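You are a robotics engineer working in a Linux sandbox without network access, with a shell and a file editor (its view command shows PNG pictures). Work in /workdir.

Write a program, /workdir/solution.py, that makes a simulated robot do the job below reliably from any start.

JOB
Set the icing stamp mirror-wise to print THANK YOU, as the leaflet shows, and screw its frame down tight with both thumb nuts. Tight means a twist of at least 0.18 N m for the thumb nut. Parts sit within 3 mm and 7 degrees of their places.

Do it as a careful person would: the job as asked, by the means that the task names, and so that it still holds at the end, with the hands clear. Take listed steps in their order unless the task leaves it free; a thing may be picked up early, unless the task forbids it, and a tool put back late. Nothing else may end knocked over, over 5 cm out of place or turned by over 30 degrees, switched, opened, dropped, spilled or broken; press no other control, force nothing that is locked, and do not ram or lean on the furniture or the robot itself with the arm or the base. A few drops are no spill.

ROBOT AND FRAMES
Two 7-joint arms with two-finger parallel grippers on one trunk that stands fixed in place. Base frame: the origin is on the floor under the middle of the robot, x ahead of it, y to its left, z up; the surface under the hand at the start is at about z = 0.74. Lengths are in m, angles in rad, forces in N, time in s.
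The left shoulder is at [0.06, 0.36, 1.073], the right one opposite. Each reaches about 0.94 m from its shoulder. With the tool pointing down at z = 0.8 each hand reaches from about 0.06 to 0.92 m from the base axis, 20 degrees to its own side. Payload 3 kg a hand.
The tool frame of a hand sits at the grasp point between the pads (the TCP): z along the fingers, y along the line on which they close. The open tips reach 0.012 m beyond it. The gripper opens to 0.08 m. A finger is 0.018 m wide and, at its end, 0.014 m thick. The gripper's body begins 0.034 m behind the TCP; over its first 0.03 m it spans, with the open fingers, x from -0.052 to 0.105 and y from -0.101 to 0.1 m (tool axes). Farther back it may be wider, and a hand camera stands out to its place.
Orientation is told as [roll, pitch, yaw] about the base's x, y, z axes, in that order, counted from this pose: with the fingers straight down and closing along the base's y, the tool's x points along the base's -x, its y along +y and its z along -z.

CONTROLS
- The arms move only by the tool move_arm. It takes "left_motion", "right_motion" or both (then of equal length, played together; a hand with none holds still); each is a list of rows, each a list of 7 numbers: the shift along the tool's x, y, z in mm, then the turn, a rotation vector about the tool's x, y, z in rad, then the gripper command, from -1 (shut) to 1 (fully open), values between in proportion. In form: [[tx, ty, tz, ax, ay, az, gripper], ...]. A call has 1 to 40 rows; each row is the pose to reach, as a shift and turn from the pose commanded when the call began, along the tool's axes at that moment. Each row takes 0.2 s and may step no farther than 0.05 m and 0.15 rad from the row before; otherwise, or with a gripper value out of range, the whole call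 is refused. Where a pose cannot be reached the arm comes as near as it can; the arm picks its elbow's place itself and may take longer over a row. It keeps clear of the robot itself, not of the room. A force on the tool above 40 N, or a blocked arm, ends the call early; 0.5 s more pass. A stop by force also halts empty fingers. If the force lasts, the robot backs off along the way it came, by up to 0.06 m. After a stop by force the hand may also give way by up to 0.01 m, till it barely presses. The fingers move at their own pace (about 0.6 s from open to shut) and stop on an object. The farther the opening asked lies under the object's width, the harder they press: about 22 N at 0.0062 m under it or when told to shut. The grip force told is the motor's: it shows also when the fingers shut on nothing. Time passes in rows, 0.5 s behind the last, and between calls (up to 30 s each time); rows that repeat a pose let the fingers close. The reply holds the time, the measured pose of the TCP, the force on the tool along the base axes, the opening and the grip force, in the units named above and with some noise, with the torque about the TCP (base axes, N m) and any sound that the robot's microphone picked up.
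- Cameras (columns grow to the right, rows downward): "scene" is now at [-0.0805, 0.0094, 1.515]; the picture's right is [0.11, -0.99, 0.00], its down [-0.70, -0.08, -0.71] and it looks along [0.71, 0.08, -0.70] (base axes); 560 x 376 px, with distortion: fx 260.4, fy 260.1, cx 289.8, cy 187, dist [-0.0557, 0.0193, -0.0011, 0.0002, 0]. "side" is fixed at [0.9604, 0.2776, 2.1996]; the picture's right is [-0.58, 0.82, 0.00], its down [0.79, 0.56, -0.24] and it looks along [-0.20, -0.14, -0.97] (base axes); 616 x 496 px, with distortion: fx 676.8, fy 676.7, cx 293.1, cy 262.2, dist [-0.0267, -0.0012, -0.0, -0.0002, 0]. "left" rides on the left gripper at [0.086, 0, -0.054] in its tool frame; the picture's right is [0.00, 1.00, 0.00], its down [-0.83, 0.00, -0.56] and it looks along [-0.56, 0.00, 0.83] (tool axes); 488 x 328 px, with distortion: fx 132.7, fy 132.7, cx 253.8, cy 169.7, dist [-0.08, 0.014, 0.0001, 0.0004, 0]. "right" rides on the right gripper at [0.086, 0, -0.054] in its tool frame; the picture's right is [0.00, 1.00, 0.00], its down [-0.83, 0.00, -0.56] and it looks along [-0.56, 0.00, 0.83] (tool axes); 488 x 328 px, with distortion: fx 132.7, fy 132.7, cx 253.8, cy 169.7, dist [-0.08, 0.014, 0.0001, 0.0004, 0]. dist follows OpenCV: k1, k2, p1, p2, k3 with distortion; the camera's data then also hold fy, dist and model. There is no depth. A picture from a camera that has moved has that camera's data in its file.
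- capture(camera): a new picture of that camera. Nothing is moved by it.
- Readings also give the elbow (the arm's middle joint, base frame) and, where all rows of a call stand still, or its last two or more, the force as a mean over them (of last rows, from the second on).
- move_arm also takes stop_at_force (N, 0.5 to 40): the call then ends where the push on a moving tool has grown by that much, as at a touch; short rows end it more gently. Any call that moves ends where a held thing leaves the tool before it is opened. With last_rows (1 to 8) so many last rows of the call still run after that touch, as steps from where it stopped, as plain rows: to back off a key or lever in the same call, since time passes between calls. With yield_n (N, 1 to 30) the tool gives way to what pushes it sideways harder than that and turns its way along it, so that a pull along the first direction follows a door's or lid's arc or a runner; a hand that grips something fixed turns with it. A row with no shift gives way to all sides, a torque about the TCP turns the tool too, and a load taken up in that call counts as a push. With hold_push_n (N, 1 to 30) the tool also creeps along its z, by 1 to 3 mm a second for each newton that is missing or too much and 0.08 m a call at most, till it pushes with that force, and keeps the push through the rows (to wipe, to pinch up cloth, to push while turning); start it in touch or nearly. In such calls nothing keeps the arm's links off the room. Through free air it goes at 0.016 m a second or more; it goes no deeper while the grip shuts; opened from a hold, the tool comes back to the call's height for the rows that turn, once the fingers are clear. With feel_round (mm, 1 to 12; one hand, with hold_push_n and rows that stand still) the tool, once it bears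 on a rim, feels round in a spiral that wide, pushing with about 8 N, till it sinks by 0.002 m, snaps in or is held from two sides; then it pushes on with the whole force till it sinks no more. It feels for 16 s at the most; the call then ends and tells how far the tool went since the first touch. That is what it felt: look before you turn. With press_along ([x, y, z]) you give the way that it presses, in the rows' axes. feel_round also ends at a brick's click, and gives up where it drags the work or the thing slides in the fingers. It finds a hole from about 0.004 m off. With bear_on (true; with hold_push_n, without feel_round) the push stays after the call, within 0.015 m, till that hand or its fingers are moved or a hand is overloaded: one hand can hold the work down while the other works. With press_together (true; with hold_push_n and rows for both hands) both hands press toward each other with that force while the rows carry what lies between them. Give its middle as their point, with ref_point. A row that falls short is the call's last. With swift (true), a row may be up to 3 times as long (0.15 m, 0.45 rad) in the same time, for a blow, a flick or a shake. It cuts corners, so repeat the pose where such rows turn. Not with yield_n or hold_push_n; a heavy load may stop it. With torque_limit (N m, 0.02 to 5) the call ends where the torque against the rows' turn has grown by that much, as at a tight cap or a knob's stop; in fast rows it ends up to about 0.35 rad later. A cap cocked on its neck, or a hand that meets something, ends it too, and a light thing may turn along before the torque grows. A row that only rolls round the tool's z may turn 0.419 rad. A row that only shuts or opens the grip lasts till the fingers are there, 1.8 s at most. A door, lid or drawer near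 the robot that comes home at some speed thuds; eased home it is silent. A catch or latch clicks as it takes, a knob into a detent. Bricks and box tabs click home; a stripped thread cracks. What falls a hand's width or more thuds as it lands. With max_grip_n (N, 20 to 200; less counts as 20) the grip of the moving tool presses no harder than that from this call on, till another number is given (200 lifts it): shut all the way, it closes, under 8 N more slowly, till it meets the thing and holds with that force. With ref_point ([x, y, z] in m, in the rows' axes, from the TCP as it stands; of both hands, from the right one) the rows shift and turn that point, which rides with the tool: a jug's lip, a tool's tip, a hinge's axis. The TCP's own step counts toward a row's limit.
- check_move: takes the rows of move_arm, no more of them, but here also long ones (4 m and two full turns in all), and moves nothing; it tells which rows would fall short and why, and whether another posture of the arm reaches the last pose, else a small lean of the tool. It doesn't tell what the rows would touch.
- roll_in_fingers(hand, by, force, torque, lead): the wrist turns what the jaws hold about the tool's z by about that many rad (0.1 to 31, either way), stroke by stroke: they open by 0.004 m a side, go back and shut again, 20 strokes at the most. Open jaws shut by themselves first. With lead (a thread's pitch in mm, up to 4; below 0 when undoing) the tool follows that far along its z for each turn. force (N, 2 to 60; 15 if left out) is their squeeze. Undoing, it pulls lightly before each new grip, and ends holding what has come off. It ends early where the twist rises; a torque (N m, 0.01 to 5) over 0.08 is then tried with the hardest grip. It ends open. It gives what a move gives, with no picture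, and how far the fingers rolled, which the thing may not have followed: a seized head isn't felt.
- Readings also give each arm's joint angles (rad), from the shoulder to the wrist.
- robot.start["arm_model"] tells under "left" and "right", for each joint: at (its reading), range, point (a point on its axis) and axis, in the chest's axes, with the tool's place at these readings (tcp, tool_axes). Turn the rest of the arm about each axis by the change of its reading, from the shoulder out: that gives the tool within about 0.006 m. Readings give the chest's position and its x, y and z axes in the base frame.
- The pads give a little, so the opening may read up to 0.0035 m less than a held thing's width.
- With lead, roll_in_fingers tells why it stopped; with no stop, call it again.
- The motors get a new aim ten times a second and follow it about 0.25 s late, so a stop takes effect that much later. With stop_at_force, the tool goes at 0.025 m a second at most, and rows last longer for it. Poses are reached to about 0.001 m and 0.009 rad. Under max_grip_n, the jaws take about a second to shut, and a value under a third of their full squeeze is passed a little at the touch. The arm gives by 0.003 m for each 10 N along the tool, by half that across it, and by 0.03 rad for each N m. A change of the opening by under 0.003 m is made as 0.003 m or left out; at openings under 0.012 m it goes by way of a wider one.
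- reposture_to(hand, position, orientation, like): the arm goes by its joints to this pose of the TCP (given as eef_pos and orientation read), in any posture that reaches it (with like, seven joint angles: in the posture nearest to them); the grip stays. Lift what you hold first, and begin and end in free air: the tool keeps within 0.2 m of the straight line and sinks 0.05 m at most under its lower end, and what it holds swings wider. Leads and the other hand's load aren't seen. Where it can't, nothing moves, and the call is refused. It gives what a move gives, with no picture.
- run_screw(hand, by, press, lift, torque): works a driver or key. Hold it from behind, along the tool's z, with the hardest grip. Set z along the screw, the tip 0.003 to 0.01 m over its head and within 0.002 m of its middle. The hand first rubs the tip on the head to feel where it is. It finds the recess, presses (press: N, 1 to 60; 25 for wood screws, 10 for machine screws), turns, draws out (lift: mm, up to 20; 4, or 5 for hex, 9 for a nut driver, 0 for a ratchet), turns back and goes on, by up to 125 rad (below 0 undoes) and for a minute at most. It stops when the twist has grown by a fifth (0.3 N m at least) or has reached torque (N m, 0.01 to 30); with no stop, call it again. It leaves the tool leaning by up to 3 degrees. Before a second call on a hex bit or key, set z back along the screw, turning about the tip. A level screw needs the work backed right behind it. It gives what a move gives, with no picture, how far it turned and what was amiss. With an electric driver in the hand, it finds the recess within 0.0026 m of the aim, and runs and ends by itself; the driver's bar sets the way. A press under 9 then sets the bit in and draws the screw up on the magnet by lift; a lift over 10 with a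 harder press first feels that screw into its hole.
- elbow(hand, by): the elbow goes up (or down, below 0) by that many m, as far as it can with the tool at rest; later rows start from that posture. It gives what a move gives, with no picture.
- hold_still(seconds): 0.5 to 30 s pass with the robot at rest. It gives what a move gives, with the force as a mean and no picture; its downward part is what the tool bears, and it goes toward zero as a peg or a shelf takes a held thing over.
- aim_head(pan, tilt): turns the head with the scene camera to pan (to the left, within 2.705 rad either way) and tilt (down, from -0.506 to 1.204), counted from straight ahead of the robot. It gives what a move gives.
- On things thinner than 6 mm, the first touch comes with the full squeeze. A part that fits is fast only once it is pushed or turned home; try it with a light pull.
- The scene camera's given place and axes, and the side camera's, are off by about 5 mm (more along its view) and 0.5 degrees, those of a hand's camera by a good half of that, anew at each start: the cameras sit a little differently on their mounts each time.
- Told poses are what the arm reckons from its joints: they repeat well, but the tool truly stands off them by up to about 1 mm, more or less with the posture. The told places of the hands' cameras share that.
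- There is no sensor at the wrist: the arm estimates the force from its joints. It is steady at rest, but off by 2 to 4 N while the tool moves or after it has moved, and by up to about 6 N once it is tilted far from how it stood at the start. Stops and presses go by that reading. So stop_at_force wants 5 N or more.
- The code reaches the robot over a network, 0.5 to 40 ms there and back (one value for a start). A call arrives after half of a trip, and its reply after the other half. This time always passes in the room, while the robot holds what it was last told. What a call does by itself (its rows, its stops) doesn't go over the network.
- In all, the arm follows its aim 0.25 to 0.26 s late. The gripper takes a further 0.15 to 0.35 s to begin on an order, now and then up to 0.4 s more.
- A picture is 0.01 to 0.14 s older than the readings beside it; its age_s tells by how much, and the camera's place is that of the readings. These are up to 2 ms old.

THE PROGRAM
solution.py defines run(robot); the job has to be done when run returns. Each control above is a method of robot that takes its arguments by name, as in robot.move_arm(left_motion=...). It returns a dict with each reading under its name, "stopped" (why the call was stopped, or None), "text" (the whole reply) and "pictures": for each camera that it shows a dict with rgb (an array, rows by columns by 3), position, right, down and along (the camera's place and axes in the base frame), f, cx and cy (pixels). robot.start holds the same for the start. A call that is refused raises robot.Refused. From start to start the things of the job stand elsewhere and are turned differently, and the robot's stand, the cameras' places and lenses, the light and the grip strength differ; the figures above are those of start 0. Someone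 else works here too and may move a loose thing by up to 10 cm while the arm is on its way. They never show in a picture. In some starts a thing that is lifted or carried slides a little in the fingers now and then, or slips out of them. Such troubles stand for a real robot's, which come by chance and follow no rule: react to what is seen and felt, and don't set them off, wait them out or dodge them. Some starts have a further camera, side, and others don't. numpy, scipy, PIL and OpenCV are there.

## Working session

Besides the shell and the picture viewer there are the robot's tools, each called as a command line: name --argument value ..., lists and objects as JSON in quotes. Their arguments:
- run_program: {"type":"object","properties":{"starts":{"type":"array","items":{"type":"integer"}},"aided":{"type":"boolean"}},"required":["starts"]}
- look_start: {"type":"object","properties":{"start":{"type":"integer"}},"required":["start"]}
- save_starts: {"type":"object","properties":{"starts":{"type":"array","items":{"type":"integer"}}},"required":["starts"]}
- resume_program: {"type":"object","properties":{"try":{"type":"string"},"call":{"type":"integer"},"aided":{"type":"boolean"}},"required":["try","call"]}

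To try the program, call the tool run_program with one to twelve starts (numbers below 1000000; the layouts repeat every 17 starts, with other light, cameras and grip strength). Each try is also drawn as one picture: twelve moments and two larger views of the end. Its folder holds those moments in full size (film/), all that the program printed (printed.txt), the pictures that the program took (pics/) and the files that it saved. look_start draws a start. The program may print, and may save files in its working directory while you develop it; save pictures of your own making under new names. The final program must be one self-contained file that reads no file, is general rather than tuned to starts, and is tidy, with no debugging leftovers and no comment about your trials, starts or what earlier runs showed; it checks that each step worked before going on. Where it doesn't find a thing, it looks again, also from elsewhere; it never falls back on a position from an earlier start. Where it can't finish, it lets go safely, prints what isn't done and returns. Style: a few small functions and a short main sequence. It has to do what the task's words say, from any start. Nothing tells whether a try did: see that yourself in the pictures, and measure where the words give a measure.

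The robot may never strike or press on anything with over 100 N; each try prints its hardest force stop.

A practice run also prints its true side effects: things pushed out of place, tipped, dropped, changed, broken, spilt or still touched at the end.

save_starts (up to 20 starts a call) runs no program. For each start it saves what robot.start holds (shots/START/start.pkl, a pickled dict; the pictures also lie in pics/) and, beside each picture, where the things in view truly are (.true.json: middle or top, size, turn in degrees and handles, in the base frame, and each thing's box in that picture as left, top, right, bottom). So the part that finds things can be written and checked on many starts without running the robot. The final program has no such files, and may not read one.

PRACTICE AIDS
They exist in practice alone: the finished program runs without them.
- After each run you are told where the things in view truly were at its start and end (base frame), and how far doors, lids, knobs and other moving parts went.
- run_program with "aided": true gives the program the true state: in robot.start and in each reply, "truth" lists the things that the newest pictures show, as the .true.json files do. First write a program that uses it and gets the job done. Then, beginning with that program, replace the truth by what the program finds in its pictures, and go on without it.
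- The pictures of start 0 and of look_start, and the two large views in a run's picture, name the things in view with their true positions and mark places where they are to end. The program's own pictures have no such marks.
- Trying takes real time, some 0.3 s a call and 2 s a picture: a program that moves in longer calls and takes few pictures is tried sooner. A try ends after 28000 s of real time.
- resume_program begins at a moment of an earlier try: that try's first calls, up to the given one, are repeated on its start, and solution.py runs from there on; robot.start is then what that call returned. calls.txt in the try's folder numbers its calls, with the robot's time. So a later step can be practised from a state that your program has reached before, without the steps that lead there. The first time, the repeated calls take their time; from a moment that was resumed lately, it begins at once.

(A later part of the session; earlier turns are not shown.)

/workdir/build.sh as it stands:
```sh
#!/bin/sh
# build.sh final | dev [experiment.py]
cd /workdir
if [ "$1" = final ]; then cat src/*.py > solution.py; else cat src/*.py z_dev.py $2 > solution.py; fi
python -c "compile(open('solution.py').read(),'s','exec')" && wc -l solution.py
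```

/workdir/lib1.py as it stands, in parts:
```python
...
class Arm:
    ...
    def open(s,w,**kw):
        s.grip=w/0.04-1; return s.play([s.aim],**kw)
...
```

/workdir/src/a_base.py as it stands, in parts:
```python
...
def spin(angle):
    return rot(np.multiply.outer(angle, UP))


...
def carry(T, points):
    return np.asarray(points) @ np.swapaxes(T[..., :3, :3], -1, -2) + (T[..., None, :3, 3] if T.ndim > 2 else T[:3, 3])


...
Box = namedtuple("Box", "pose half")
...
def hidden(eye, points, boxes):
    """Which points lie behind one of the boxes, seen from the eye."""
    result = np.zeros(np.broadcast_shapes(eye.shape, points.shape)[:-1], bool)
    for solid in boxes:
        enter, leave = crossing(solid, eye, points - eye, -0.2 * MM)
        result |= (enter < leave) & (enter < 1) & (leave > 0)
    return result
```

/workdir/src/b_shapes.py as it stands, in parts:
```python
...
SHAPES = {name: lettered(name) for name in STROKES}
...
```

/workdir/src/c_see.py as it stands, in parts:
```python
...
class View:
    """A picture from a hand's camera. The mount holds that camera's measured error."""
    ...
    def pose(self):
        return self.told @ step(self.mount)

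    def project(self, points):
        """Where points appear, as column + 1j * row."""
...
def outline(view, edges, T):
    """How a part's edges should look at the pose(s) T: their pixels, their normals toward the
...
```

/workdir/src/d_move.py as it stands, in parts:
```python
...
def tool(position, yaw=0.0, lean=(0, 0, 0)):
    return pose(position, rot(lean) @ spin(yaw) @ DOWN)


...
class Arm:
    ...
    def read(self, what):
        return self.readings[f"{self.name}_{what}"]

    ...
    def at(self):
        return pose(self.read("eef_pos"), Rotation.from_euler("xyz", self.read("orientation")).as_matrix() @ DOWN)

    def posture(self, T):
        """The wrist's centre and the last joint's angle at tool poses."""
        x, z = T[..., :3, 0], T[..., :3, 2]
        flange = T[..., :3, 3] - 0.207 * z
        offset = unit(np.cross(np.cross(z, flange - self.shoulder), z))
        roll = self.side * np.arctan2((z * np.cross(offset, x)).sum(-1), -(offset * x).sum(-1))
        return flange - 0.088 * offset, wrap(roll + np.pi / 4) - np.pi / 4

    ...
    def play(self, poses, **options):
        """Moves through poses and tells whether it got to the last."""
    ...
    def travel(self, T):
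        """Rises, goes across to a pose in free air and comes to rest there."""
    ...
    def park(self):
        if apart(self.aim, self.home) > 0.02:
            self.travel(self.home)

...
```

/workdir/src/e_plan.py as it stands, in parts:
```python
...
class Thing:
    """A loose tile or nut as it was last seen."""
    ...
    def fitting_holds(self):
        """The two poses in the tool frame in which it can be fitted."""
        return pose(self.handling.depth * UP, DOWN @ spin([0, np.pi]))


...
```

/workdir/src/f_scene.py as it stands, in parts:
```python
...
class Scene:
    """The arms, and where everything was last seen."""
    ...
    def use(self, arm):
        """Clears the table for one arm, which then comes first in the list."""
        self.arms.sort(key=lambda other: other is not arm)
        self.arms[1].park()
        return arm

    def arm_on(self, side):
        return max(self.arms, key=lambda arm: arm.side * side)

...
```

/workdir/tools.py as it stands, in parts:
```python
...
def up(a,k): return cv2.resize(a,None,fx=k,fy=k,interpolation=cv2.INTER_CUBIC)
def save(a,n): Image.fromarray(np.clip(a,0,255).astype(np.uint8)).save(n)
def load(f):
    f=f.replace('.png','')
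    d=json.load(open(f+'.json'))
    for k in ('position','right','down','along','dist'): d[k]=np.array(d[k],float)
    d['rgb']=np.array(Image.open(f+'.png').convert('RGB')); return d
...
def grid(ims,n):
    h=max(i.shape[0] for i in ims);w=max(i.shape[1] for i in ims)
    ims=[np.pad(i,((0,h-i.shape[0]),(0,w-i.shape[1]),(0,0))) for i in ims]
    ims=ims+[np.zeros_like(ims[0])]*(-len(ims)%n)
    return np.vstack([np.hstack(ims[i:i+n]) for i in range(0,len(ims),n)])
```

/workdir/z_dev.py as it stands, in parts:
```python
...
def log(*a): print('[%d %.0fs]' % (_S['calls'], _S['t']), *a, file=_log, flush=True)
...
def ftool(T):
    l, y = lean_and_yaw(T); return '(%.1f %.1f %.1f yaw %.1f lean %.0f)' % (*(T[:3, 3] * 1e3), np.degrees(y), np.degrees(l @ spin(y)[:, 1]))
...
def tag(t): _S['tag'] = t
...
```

View /workdir/runs/016_start15/film.png

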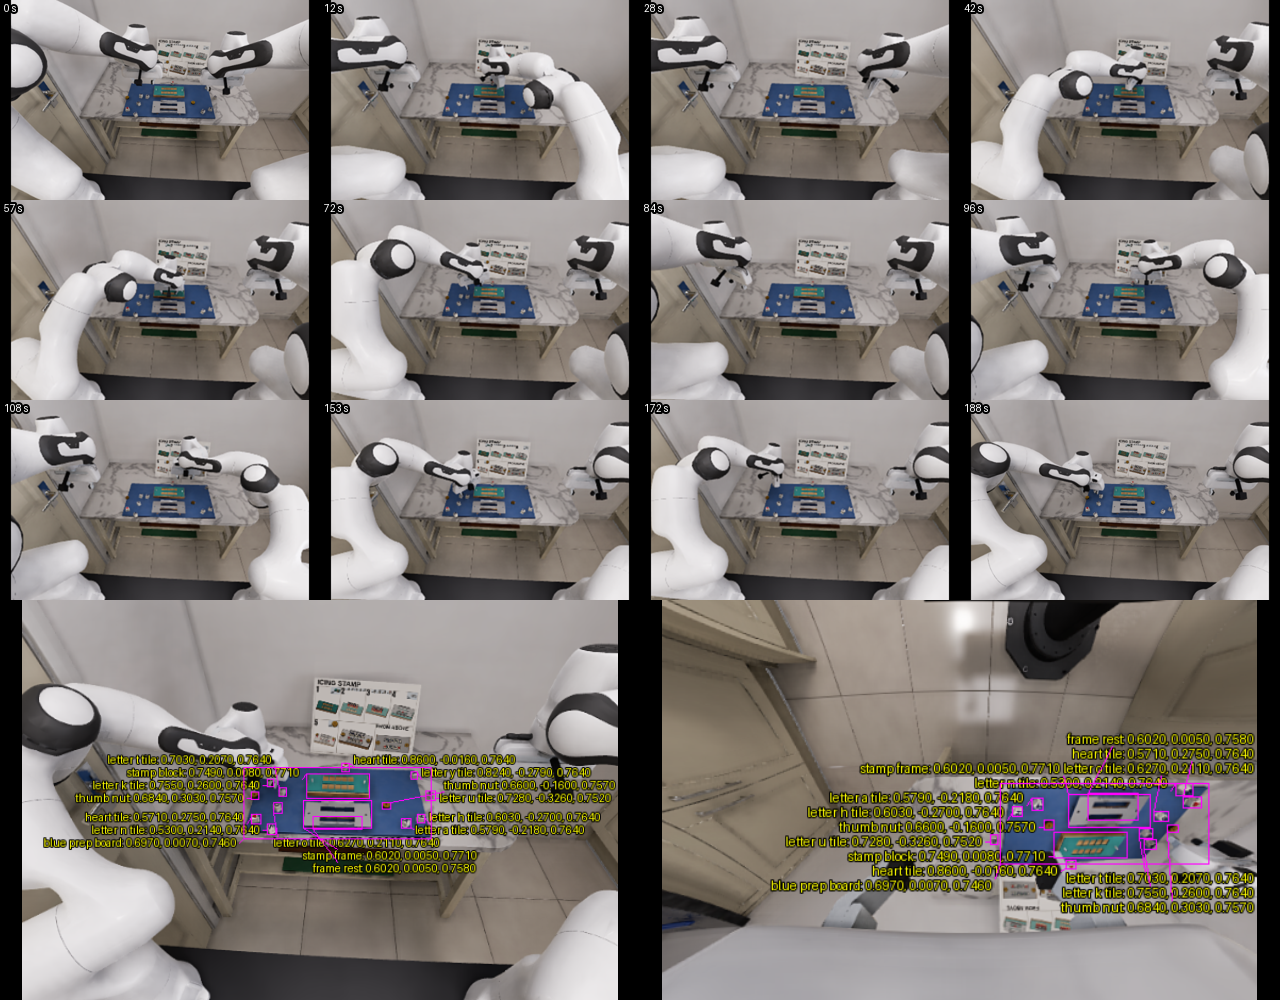

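```bash
cd /workdir; pkill -f t7.py; tail -n +12 t7.out; cat > rv.py <<'E'
import glob,pickle,time,sys
for f in sorted(glob.glob('/workdir/src/[a-z]_*.py')): exec(compile(open(f).read(),f,'exec'))
from tools import save,grid,up
np.set_printoptions(suppress=True,linewidth=200,precision=2)
def load_views(run):
    out=[]
    for d in pickle.load(open(glob.glob(f'/workdir/runs/{run}*/views.pkl')[0],'rb')):
        v=View.__new__(View);v.__dict__.update(d);v.rgb=np.float32(cv2.imdecode(d['rgb'],1));v.blinds=[Box(*b) for b in d['blinds']];v.channels={};v.slopes={};out.append(v)
    return out
def draw(v,shape,T,p=None,r=36,k=4):
    im=up(v.rgb,k).clip(0,255).astype(np.uint8).copy()
    for e in shape.parts if shape else ():
        px,n,l,s=outline(v,e,T);l=l*~hidden(v.pose[:3,3],carry(T,e.points),v.blinds)
        for q,nn,ss in zip(px[l>0],n[l>0],s[l>0]):
            a=(q+0.5+0.5j)*k-0.5-0.5j;b=a+nn*k*ss
            cv2.line(im,(int(a.real*16),int(a.imag*16)),(int(b.real*16),int(b.imag*16)),(0,255,0),1,cv2.LINE_AA,4)
            cv2.circle(im,(int(a.real*16),int(a.imag*16)),16,(255,0,0),-1,cv2.LINE_AA,4)
    if r is None: return im
    u=v.project(np.array(T[:3,3] if p is None else p));x,y=int(np.clip(u.real,0,488)),int(np.clip(u.imag,0,328))
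    return np.pad(im,((r*k,r*k),(r*k,r*k),(0,0)))[y*k:(y+2*r)*k,x*k:(x+2*r)*k].copy()
E
cat > t8.py <<'E'
from rv import *
V=load_views('016');v=[v for v in V if v.tag.startswith('fit')][0]
h=Thing(0,'K',None).fitting_holds[0]
save(grid([draw(v,None,v.at@h,k=7),draw(v,SHAPES['K'],v.at@h,k=7)],2),'v/a.png')
E
python t8.py; sed -n 1,5p runs/016_start15/calls.txt; ls runs/016_start15/pics | head -3; du -sh runs/016_start15
```

```text
1 2.1 s move_arm
2 3.3 s move_arm
3 3.3 s capture
4 6.0 s move_arm
5 8.8 s move_arm
000_left.json
000_left.png
000_right.json
22M	runs/016_start15
```

View /workdir/v/a.png

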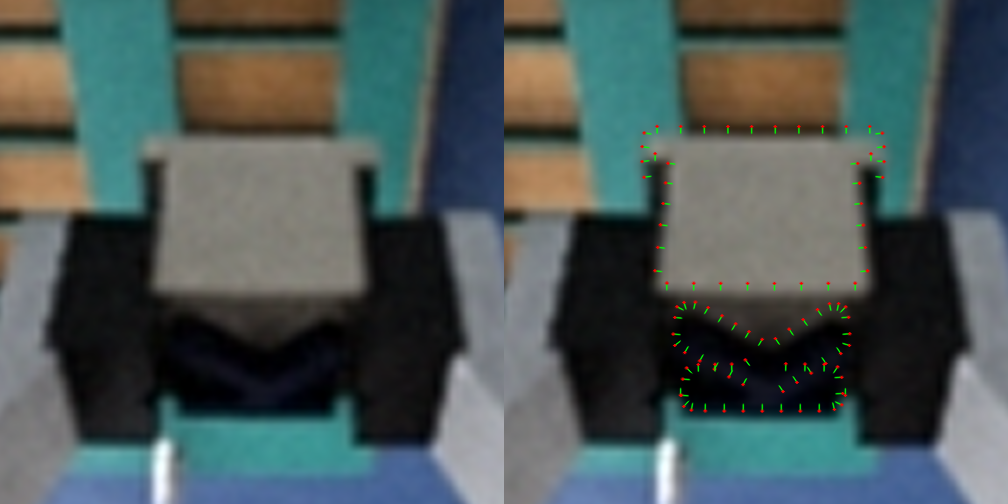

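```bash
cd /workdir; cat > x1.py <<'E'
def experiment(robot):
    s=Scene(robot);R=s.use(s.arm_on(-1))
    def st(n): log(n,ftool(R.at),'elbow',R.read('elbow'),R.read('joint angles'),'model j7 %.2f'%R.posture(R.at)[1])
    def roll(a,step):
        n=int(np.ceil(abs(a)/step));P=R.aim@pose(rotation=spin(np.arange(1,n+1)*a/n))
        for k in range(0,n,int(3/step)): R.play(P[k:k+int(3/step)])
    R.travel(tool([0.7,-0.2,0.86]));st('start')
    for a in (1.5,1.5,-1.5,-1.5,-1.5,1.5): roll(-a,0.4);st('roll .4')
    for a in (1.5,1.5,-1.5,-1.5,-1.5,1.5): roll(-a,0.12);st('roll .12')
    for k,y in enumerate((1.5,3.0,1.5,0,-1.5,0)): R.travel(tool([0.7+0.02*(k%2==0),-0.2,0.86],y));st('mixed')
    R.readings=robot.elbow(hand='right',by=0.3);st('elbow up')
    for y,l in ((0,0.8),(0,-0.55),(1.57,0.8),(1.57,-0.55),(3.1,0.6),(3.1,-0.55),(-1.4,0.8),(-1.4,-0.55),(0,0)):
        T=tool([0.68,-0.2,0.86],y,l*spin(y)[:,1])
        try: R.travel(T)
        except Trouble: pass
        st('lean');R.readings=robot.elbow(hand='right',by=0.3);st('   up')
    R.park();st('park');R.travel(tool([0.6,0.15,0.86]));st('across');R.park();st('park')
E
./build.sh dev x1.py
```

```text
1281 solution.py
```

run_program --starts '[15]' --aided true

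```text
start 15: the program ran to its end; ended at 112 s after 44 calls; force stops 0; side effects: none; picture: runs/017_start15/film.png
truly, at the start (base frame, m): stamp block middle [0.757, 0.009, 0.771], turned -89.0 degrees; letter t tile middle [0.703, 0.207, 0.764], turned -103.0 degrees; letter h tile middle [0.603, -0.27, 0.764], turned 171.0 degrees; letter a tile middle [0.579, -0.218, 0.764], turned -131.0 degrees; letter n tile middle [0.53, 0.214, 0.764], turned -52.0 degrees; letter k tile middle [0.699, 0.16, 0.764], turned -111.0 degrees; heart tile middle [0.86, -0.016, 0.764], turned -121.0 degrees; letter y tile middle [0.824, -0.279, 0.764], turned 2.0 degrees; letter o tile middle [0.627, 0.211, 0.764], turned -41.0 degrees; letter u tile middle [0.728, -0.326, 0.752], turned -159.0 degrees; heart tile middle [0.571, 0.275, 0.764], turned -162.0 degrees; stamp frame middle [0.602, 0.005, 0.771], turned -89.0 degrees; thumb nut middle [0.684, 0.303, 0.757], turned 170.0 degrees; thumb nut middle [0.66, -0.16, 0.757], turned 177.0 degrees; frame rest middle [0.602, 0.005, 0.758], turned -89.0 degrees; blue prep board middle [0.697, 0.007, 0.746], turned -89.0 degrees
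truly, at the end (base frame, m): stamp block middle [0.757, 0.009, 0.771], turned -89.0 degrees; letter t tile middle [0.703, 0.207, 0.764], turned -103.0 degrees; letter h tile middle [0.603, -0.27, 0.764], turned 171.0 degrees; letter a tile middle [0.579, -0.218, 0.764], turned -131.0 degrees; letter n tile middle [0.53, 0.214, 0.764], turned -52.0 degrees; letter k tile middle [0.699, 0.16, 0.764], turned -111.0 degrees; heart tile middle [0.86, -0.016, 0.764], turned -121.0 degrees; letter y tile middle [0.824, -0.279, 0.764], turned 2.0 degrees; letter o tile middle [0.627, 0.211, 0.764], turned -41.0 degrees; letter u tile middle [0.728, -0.326, 0.752], turned -159.0 degrees; heart tile middle [0.571, 0.275, 0.764], turned -162.0 degrees; stamp frame middle [0.602, 0.005, 0.771], turned -89.0 degrees; thumb nut middle [0.684, 0.303, 0.757], turned 170.0 degrees; thumb nut middle [0.66, -0.16, 0.757], turned 177.0 degrees; door lever middle [0.389, 0.622, 1.021], turned to -0.0 degrees (shut 0.0, open 40.0); door middle [0.1, 0.622, 0.999], turned to 0.0 degrees (shut 0.0, open 100.0)
truly, parts that move: door lever turns from 0 (shut) to 40 (open) degrees: -0 at the start, -0 to -0 on the way, -0 at the end; door turns from 0 (shut) to 100 (open) degrees: 0 at the start, 0 to 0 on the way, 0 at the end
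```

```bash
cd /workdir; cut -c1-220 runs/017_start15/log.txt
```

```text
[2 5s] start (700.4 -200.2 860.4 yaw -0.0 lean 0) elbow [0.3021, -0.3101, 1.2872] [0.178, 0.602, 0.073, 1.775, -0.059, 0.768, 0.281] model j7 0.24
[3 6s] roll .4 (700.3 -199.6 860.2 yaw 86.5 lean -0) elbow [0.311, -0.3492, 1.282] [-0.068, 0.634, 0.347, 1.772, -0.288, 0.784, -1.087] model j7 -1.27
[4 8s] roll .4 (700.1 -200.0 860.7 yaw 172.2 lean 0) elbow [0.3191, -0.389, 1.269] [-0.291, 0.707, 0.607, 1.759, -0.525, 0.84, -2.443] model j7 -2.76
[5 10s] roll .4 (700.1 -199.4 860.7 yaw 85.8 lean 0) elbow [0.311, -0.347, 1.2821] [-0.058, 0.632, 0.337, 1.768, -0.283, 0.792, -1.077] model j7 -1.25
[6 11s] roll .4 (700.1 -199.7 860.2 yaw -0.5 lean 0) elbow [0.301, -0.3091, 1.2871] [0.187, 0.602, 0.063, 1.775, -0.044, 0.768, 0.279] model j7 0.25
[7 12s] roll .4 (700.4 -199.9 860.9 yaw -86.2 lean 0) elbow [0.2911, -0.2699, 1.2851] [0.442, 0.613, -0.216, 1.773, 0.178, 0.775, 1.641] model j7 1.75
[8 14s] roll .4 (700.0 -199.8 860.1 yaw 0.5 lean 0) elbow [0.3009, -0.309, 1.287] [0.187, 0.6, 0.063, 1.778, -0.047, 0.764, 0.265] model j7 0.24
[9 17s] roll .12 (700.4 -199.6 859.9 yaw 86.0 lean -0) elbow [0.3099, -0.3469, 1.2819] [-0.054, 0.63, 0.332, 1.772, -0.276, 0.782, -1.086] model j7 -1.26
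[10 20s] roll .12 (700.5 -200.2 860.6 yaw 172.1 lean 0) elbow [0.319, -0.387, 1.2699] [-0.284, 0.703, 0.597, 1.756, -0.51, 0.84, -2.452] model j7 -2.76
[11 23s] roll .12 (700.4 -200.1 860.4 yaw 85.8 lean -0) elbow [0.3101, -0.3457, 1.2819] [-0.052, 0.63, 0.328, 1.77, -0.265, 0.785, -1.091] model j7 -1.25
[12 26s] roll .12 (699.9 -200.6 860.0 yaw -0.0 lean 0) elbow [0.3012, -0.307, 1.2869] [0.199, 0.6, 0.051, 1.777, -0.04, 0.766, 0.269] model j7 0.24
[13 29s] roll .12 (699.8 -200.2 860.1 yaw -86.1 lean 0) elbow [0.291, -0.269, 1.2858] [0.45, 0.611, -0.225, 1.778, 0.188, 0.768, 1.63] model j7 1.75
[14 32s] roll .12 (700.1 -200.0 860.8 yaw 0.2 lean -0) elbow [0.3, -0.3071, 1.2879] [0.202, 0.599, 0.049, 1.778, -0.044, 0.763, 0.269] model j7 0.24
[15 36s] mixed (720.2 -199.9 860.6 yaw 86.1 lean 0) elbow [0.321, -0.3441, 1.2692] [-0.038, 0.681, 0.319, 1.677, -0.272, 0.827, -1.105] model j7 -1.27
[16 39s] mixed (700.0 -200.2 860.7 yaw 171.7 lean 0) elbow [0.3201, -0.39, 1.2691] [-0.3, 0.71, 0.616, 1.758, -0.529, 0.843, -2.435] model j7 -2.75
[17 43s] mixed (720.4 -200.2 860.7 yaw 85.9 lean -0) elbow [0.3209, -0.3471, 1.2689] [-0.056, 0.684, 0.339, 1.677, -0.286, 0.827, -1.091] model j7 -1.26
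[18 46s] mixed (699.6 -200.1 860.7 yaw 0.0 lean -0) elbow [0.3008, -0.3089, 1.2878] [0.185, 0.599, 0.066, 1.78, -0.052, 0.763, 0.278] model j7 0.24
[19 50s] mixed (719.8 -200.1 860.2 yaw -85.9 lean 0) elbow [0.302, -0.2698, 1.2733] [0.422, 0.663, -0.211, 1.688, 0.183, 0.808, 1.627] model j7 1.74
[20 53s] mixed (700.3 -200.1 860.3 yaw 0.2 lean 0) elbow [0.301, -0.309, 1.287] [0.187, 0.602, 0.065, 1.777, -0.047, 0.764, 0.269] model j7 0.24
[21 54s] elbow up (700.4 -200.2 860.2 yaw 0.1 lean 0) elbow [0.301, -0.309, 1.287] [0.187, 0.602, 0.063, 1.777, -0.047, 0.764, 0.271] model j7 0.24
[23 58s] lean (678.2 -200.5 860.3 yaw -0.2 lean 45) elbow [0.3809, -0.2992, 1.075] [0.136, 1.314, 0.202, 0.497, -0.007, 2.11, 0.271] model j7 0.27
[24 58s]    up (678.2 -200.5 860.3 yaw -0.2 lean 45) elbow [0.3809, -0.2992, 1.075] [0.136, 1.314, 0.202, 0.497, -0.007, 2.11, 0.271] model j7 0.27
[25 62s] lean (680.4 -200.0 860.5 yaw 0.3 lean -31) elbow [0.267, -0.2632, 1.3059] [0.569, 0.532, -0.363, 2.189, -0.372, -0.084, 0.675] model j7 0.35
[26 62s]    up (680.4 -200.0 860.4 yaw 0.3 lean -31) elbow [0.267, -0.2619, 1.3061] [0.569, 0.532, -0.363, 2.187, -0.372, -0.084, 0.675] model j7 0.35
[27 66s] lean (679.9 -200.1 860.5 yaw 90.1 lean 46) elbow [0.301, -0.2199, 1.2439] [0.578, 0.766, -0.171, 1.552, -0.625, 1.281, -0.819] model j7 -1.17
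[28 67s]    up (679.9 -200.1 860.4 yaw 90.1 lean 46) elbow [0.3002, -0.2199, 1.244] [0.578, 0.766, -0.171, 1.552, -0.625, 1.281, -0.817] model j7 -1.17
[29 70s] lean (680.1 -200.4 860.6 yaw 89.8 lean -31) elbow [0.302, -0.394, 1.2889] [-0.304, 0.616, 0.501, 1.922, 0.442, 0.646, -1.813] model j7 -1.53
[30 72s]    up (680.5 -199.6 860.9 yaw 90.0 lean -32) elbow [0.2991, -0.3589, 1.2961] [-0.089, 0.572, 0.271, 1.901, 0.637, 0.71, -1.93] model j7 -1.53
[31 75s] lean (680.1 -200.0 861.0 yaw 177.8 lean 34) elbow [0.259, -0.2343, 1.2989] [0.73, 0.572, -0.487, 2.218, -0.143, -0.157, -2.571] model j7 -2.70
[32 77s]    up (680.2 -200.0 860.5 yaw 177.7 lean 35) elbow [0.277, -0.2791, 1.303] [0.487, 0.546, -0.37, 2.047, -1.312, -0.042, -1.552] model j7 -2.69
[33 80s] lean (679.9 -199.8 861.0 yaw 177.6 lean -31) elbow [0.361, -0.353, 1.1989] [-0.105, 0.944, 0.478, 1.227, -0.206, 1.569, -2.747] model j7 -2.86
[34 81s]    up (680.1 -199.6 860.8 yaw 177.6 lean -31) elbow [0.3589, -0.3418, 1.2031] [-0.04, 0.922, 0.379, 1.229, -0.133, 1.56, -2.786] model j7 -2.86
[36 90s] lean (680.1 -200.1 860.1 yaw -79.9 lean 46) elbow [0.3149, -0.3322, 1.275] [0.131, 0.651, -0.07, 1.754, 0.977, 1.11, 0.838] model j7 1.39
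[37 91s]    up (680.2 -200.0 860.1 yaw -79.9 lean 46) elbow [0.3149, -0.3322, 1.275] [0.131, 0.651, -0.07, 1.754, 0.977, 1.11, 0.838] model j7 1.39
[38 94s] lean (680.6 -199.6 860.6 yaw -80.4 lean -31) elbow [0.2509, -0.169, 1.2561] [0.983, 0.77, -0.703, 1.773, -0.082, 0.873, 1.862] model j7 1.81
[39 95s]    up (680.4 -200.4 860.4 yaw -80.4 lean -31) elbow [0.2691, -0.208, 1.273] [0.771, 0.677, -0.459, 1.766, -0.325, 0.902, 2.011] model j7 1.81
[40 99s] lean (680.3 -199.8 860.9 yaw 0.1 lean -0) elbow [0.29, -0.31, 1.3] [0.192, 0.55, 0.065, 1.868, -0.059, 0.723, 0.29] model j7 0.25
[41 100s]    up (680.3 -199.8 860.8 yaw 0.1 lean -0) elbow [0.29, -0.31, 1.3] [0.192, 0.55, 0.065, 1.866, -0.059, 0.723, 0.291] model j7 0.25
[42 103s] park (420.1 -400.7 1080.0 yaw 0.1 lean -0) elbow [-0.048, -0.3649, 1.3811] [-0.019, -0.592, -0.084, 2.616, -0.054, 1.115, -0.066] model j7 -0.11
[43 107s] across (600.1 149.9 860.5 yaw -0.0 lean -0) elbow [0.296, -0.1842, 1.2148] [0.567, 0.871, 0.264, 1.323, -0.244, 0.977, 0.876] model j7 0.76
[44 112s] park (419.7 -399.9 1080.1 yaw -0.0 lean -0) elbow [-0.0489, -0.3639, 1.381] [-0.023, -0.593, -0.08, 2.616, -0.049, 1.115, -0.07] model j7 -0.11
[44 112s] END real 60 cpu 1 pictures 0
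```

```bash
cd /workdir && cat build.sh && cat src/a_base.py src/b_shapes.py
```

```text
#!/bin/sh
# build.sh final | dev [experiment.py]
cd /workdir
if [ "$1" = final ]; then cat src/*.py > solution.py; else cat src/*.py z_dev.py $2 > solution.py; fi
python -c "compile(open('solution.py').read(),'s','exec')" && wc -l solution.py
"""Sets the icing stamp mirror-wise to THANK YOU and screws its frame down."""
import itertools
from collections import namedtuple

import cv2
import numpy as np
from scipy import ndimage, sparse
from scipy.spatial.transform import Rotation

MM = 0.001
UP = np.array([0.0, 0.0, 1.0])
DOWN = np.diag([-1.0, 1.0, -1.0])
CORNERS = np.array(list(itertools.product((-1, 1), repeat=3)))


# ---------------------------------------------------------------- geometry

def rot(vector):
    return Rotation.from_rotvec(vector).as_matrix()


def rotvec(matrix):
    return Rotation.from_matrix(matrix).as_rotvec()


def spin(angle):
    return rot(np.multiply.outer(angle, UP))


def unit(v):
    return v / np.maximum(np.linalg.norm(v, axis=-1, keepdims=True), 1e-12)


def wrap(angle):
    return (angle + np.pi) % (2 * np.pi) - np.pi


def swing(a, b):
    """The smallest turn, as a rotation vector, that takes direction a to b."""
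    axis = np.cross(a, b)
    return unit(axis + 1e-11) * np.arctan2(np.linalg.norm(axis), np.dot(a, b))


def pose(position=(0, 0, 0), rotation=np.eye(3)):
    T = np.zeros(np.broadcast_shapes(np.shape(position)[:-1], np.shape(rotation)[:-2]) + (4, 4))
    T[..., :3, :3], T[..., :3, 3], T[..., 3, 3] = rotation, position, 1
    return T


def step(six):
    return pose(six[:3], rot(six[3:]))


def inverse(T):
    return np.linalg.inv(T)


def carry(T, points):
    return np.asarray(points) @ np.swapaxes(T[..., :3, :3], -1, -2) + (T[..., None, :3, 3] if T.ndim > 2 else T[:3, 3])


def moved(T, shift):
    return pose(shift) @ T


def heading(T):
    return np.arctan2(T[1, 0], T[0, 0])


def tilt(T):
    return np.arccos(np.clip(T[2, 2], -1, 1))


def apart(A, B):
    return np.linalg.norm(A[:3, 3] - B[:3, 3])


Box = namedtuple("Box", "pose half")


def box(x, y, z):
    """A box from its spans along the three axes, in mm."""
    spans = np.array([x, y, z]) * MM
    return Box(pose(spans.mean(1)), np.ptp(spans, axis=1) / 2)


def placed(T, boxes):
    return [Box(T @ b.pose, b.half) for b in boxes]


def corners_of(boxes):
    return np.concatenate([carry(T, CORNERS * half) for T, half in boxes])


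def crossing(solid, start, ray, margin):
    """At which multiples of their length rays enter and leave a box."""
    T, half = solid
    start, ray = (start - T[:3, 3]) @ T[:3, :3], ray @ T[:3, :3] + 1e-12
    middle, reach = -start / ray, (half + margin) / abs(ray)
    return (middle - reach).max(-1), (middle + reach).min(-1)


def hidden(eye, points, boxes):
    """Which points lie behind one of the boxes, seen from the eye."""
    result = np.zeros(np.broadcast_shapes(eye.shape, points.shape)[:-1], bool)
    for solid in boxes:
        enter, leave = crossing(solid, eye, points - eye, -0.2 * MM)
        result |= (enter < leave) & (enter < 1) & (leave > 0)
    return result


# ---------------------------------------------------------------- the things' shapes (mm)

TABLE, BOARD_TOP = 0.740, 0.752

# Mixes of red, green and blue in which a part stands out brighter than what is round it.
LIGHT, DARK, PALE = (0, 1, 0), (0, -1, 0), (1, 0, 0)
TEAL, BLUE, YELLOW, STEEL = (-0.7, 1, -0.3), (-1, 0, 1), (0.5, 0.5, -1), (1, 0.5, -1)

# Points on a part's edges, each with the normals of the two faces that meet there, and what may hide them.
Edges = namedtuple("Edges", "colour points along first second length blinds")
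Shape = namedtuple("Shape", "parts boxes")


def oblong(half_x, half_y, x=0, y=0):
    return np.array([[-1, -1], [1, -1], [1, 1], [-1, 1]]) * [half_x, half_y] + [x, y]


def ring(radius, corners=24):
    angles = np.arange(corners) * 2 * np.pi / corners
    return radius * np.c_[np.cos(angles), np.sin(angles)]


def prism(colour, outlines, low, high, spacing, blinds=(), axes=(0, 1, 2)):
    """The edges of a prism. Its outlines run anticlockwise, those of its holes clockwise."""
    rows = []

    def add(a, b, first, second):
        length = np.linalg.norm(b - a)
        count = max(1, round(length / spacing))
        for k in range(count):
            rows.append([*(a + (b - a) * (k + 0.5) / count), *(b - a) / length, *first, *second, length / count])

    for outline in outlines:
        corners = np.c_[outline, np.zeros(len(outline))]
        walls = unit(np.cross(np.roll(corners, -1, 0) - corners, UP))
        for a, b, wall, last in zip(corners, np.roll(corners, -1, 0), walls, np.roll(walls, 1, 0)):
            add(a + high * UP, b + high * UP, UP, wall)
            add(a + low * UP, b + low * UP, -UP, wall)
            if np.cross(last, wall)[2] > 0 and high - low > spacing:
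                add(a + low * UP, a + high * UP, last, wall)
    rows = np.array(rows)
    points, along, first, second = (rows[:, 3 * k + np.array(axes)] for k in range(4))
    return Edges(colour, points * MM, along, first, second, rows[:, 12] * MM, blinds)


PITCH, ROW, STUD = 23, 22, 94
POCKETS = [oblong(10.5, 13.5, PITCH * i, ROW * j)[::-1] for i in range(-2, 3) for j in (-1, 1)]
WINDOWS = [oblong(56.7, 10.5, 0, ROW * j)[::-1] for j in (-1, 1)]

# The board, the block and the frame have their origin in the middle of their top face.
BOARD = Shape([prism(BLUE, [oblong(300, 165)], -12, 0, 12)], [box((-300, 300), (-165, 165), (-12, 0))])
BLOCK_BOXES = [box((-111, 111), (-52, 52), (-24, -4)), box((-108, 108), (-49, -35.5), (-4, 0)),
               box((-108, 108), (35.5, 49), (-4, 0)), *(box((x - 3, x + 3), (-3, 3), (-4, 15)) for x in (-STUD, STUD))]
BLOCK = Shape([prism(TEAL, [oblong(108, 49)], -4, 0, 4, BLOCK_BOXES), prism(TEAL, POCKETS, -10, 0, 4, BLOCK_BOXES)],
              BLOCK_BOXES)
LIPS = [box((-55, 55), (y - 1.5, y + 1.5), (-2.5, 12.5)) for y in (-50.5, 50.5)]
FRAME = Shape([prism(PALE, [oblong(108, 52), *WINDOWS], -2.5, 0, 4, LIPS)], LIPS)
BLOCK_TOP, FRAME_TOP = 0.7766, 0.767

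# A nut has its origin in its middle and z along its thread.
NUT_BOXES = [Box(pose(rotation=spin(a)), np.array([12.4, 5.1, 5.5]) * MM) for a in np.arange(4) * np.pi / 4]
NUT = Shape([prism(YELLOW, [ring(13.4)], -5.5, 5.5, 12), prism(PALE, [ring(2.9, 12)[::-1]], -5.5, 5.5, 12)], NUT_BOXES)

# A tile has its origin in the middle of its body, z toward the glyph and y toward the glyph's top.
STROKES = {
    "T": [[(-6, 6.7), (6, 6.7)], [(0, 6.7), (0, -6.7)]],
    "H": [[(-5.5, -6.7), (-5.5, 6.7)], [(5.5, -6.7), (5.5, 6.7)], [(-5.5, 0), (5.5, 0)]],
    "A": [[(-6.2, -6.7), (0, 6.9), (6.2, -6.7)], [(-4, -2.4), (4, -2.4)], [(0, -2), (0, 5)]],
    "N": [[(-5.5, 6.7), (-5.5, -6.7), (5.5, 6.7), (5.5, -6.7)]],
    "K": [[(5.2, -6.7), (5.2, 6.7)], [(-5.5, 6.9), (5, -1.5)], [(-5.8, -6.8), (2, 0.6)]],
    "Y": [[(-5.8, 6.8), (0, 0), (5.8, 6.8)], [(0, 0), (0, -6.8)]],
    "O": [[(5.5 * np.sin(a), 6.9 * np.cos(a)) for a in np.linspace(0, 2 * np.pi, 13)]],
    "U": [[(-5.3, 6.7), (-5.3, -1), (-4, -4.7), (0, -6.4), (4, -4.7), (5.3, -1), (5.3, 6.7)]],
    "heart": [[(0, -5.7), (6.2, 2.5), (5.6, 5.2), (3.3, 6), (0, 4), (-3.3, 6), (-5.6, 5.2), (-6.2, 2.5), (0, -5.7)]],
}
TILE_SECTION = np.array([[-13, -10], [13, -10], [13, -6], [10, -6], [10, 10], [-10, 10], [-10, -6], [-13, -6]])
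TILE_BOXES = [box((-10, 10), (-10, 10), (-10, 10)), box((-10, 10), (-13, 13), (-10, -6)),
              box((-7, 7), (-8, 8), (10, 13.5))]
TILE = Shape([prism(LIGHT, [TILE_SECTION], -10, 10, 2.5, TILE_BOXES, axes=(2, 0, 1))], TILE_BOXES)


def glyph_picture(name):
    """A glyph as it stands on its tile, at 16 pixels a mm, with x down the rows."""
    canvas = np.zeros((288, 288), np.uint8)
    lines = [np.int32(np.round(np.array(line)[:, ::-1] * 16 + 143.5)) for line in STROKES[name]]
    cv2.polylines(canvas, lines, False, 255, 45)
    return cv2.fillPoly(canvas, lines, 255) if name == "heart" else canvas


def lettered(name):
    contours, _ = cv2.findContours(glyph_picture(name), cv2.RETR_CCOMP, cv2.CHAIN_APPROX_NONE)
    outlines = [(cv2.approxPolyDP(contour, 4, True)[:, 0, ::-1] - 143.5) / 16 for contour in contours]
    return Shape([*TILE.parts, prism(DARK, outlines, 10, 13.5, 2, TILE_BOXES[:2])], TILE_BOXES)


SHAPES = {name: lettered(name) for name in STROKES}
SHAPES["tile"] = Shape([*TILE.parts, prism(DARK, [oblong(6.5, 7.5)], 10, 13.5, 2, TILE_BOXES[:2])], TILE_BOXES)
SHAPES["cube"], SHAPES["nut"] = TILE, NUT

# The ways in which a tile rests on a flat top: upright, on a flush side, on a flange and on its glyph.
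RESTS = [rot(np.radians(v)) for v in ((0, 0, 0), (0, 90, 0), (101, 0, 0), (180, 0, 0))]
```

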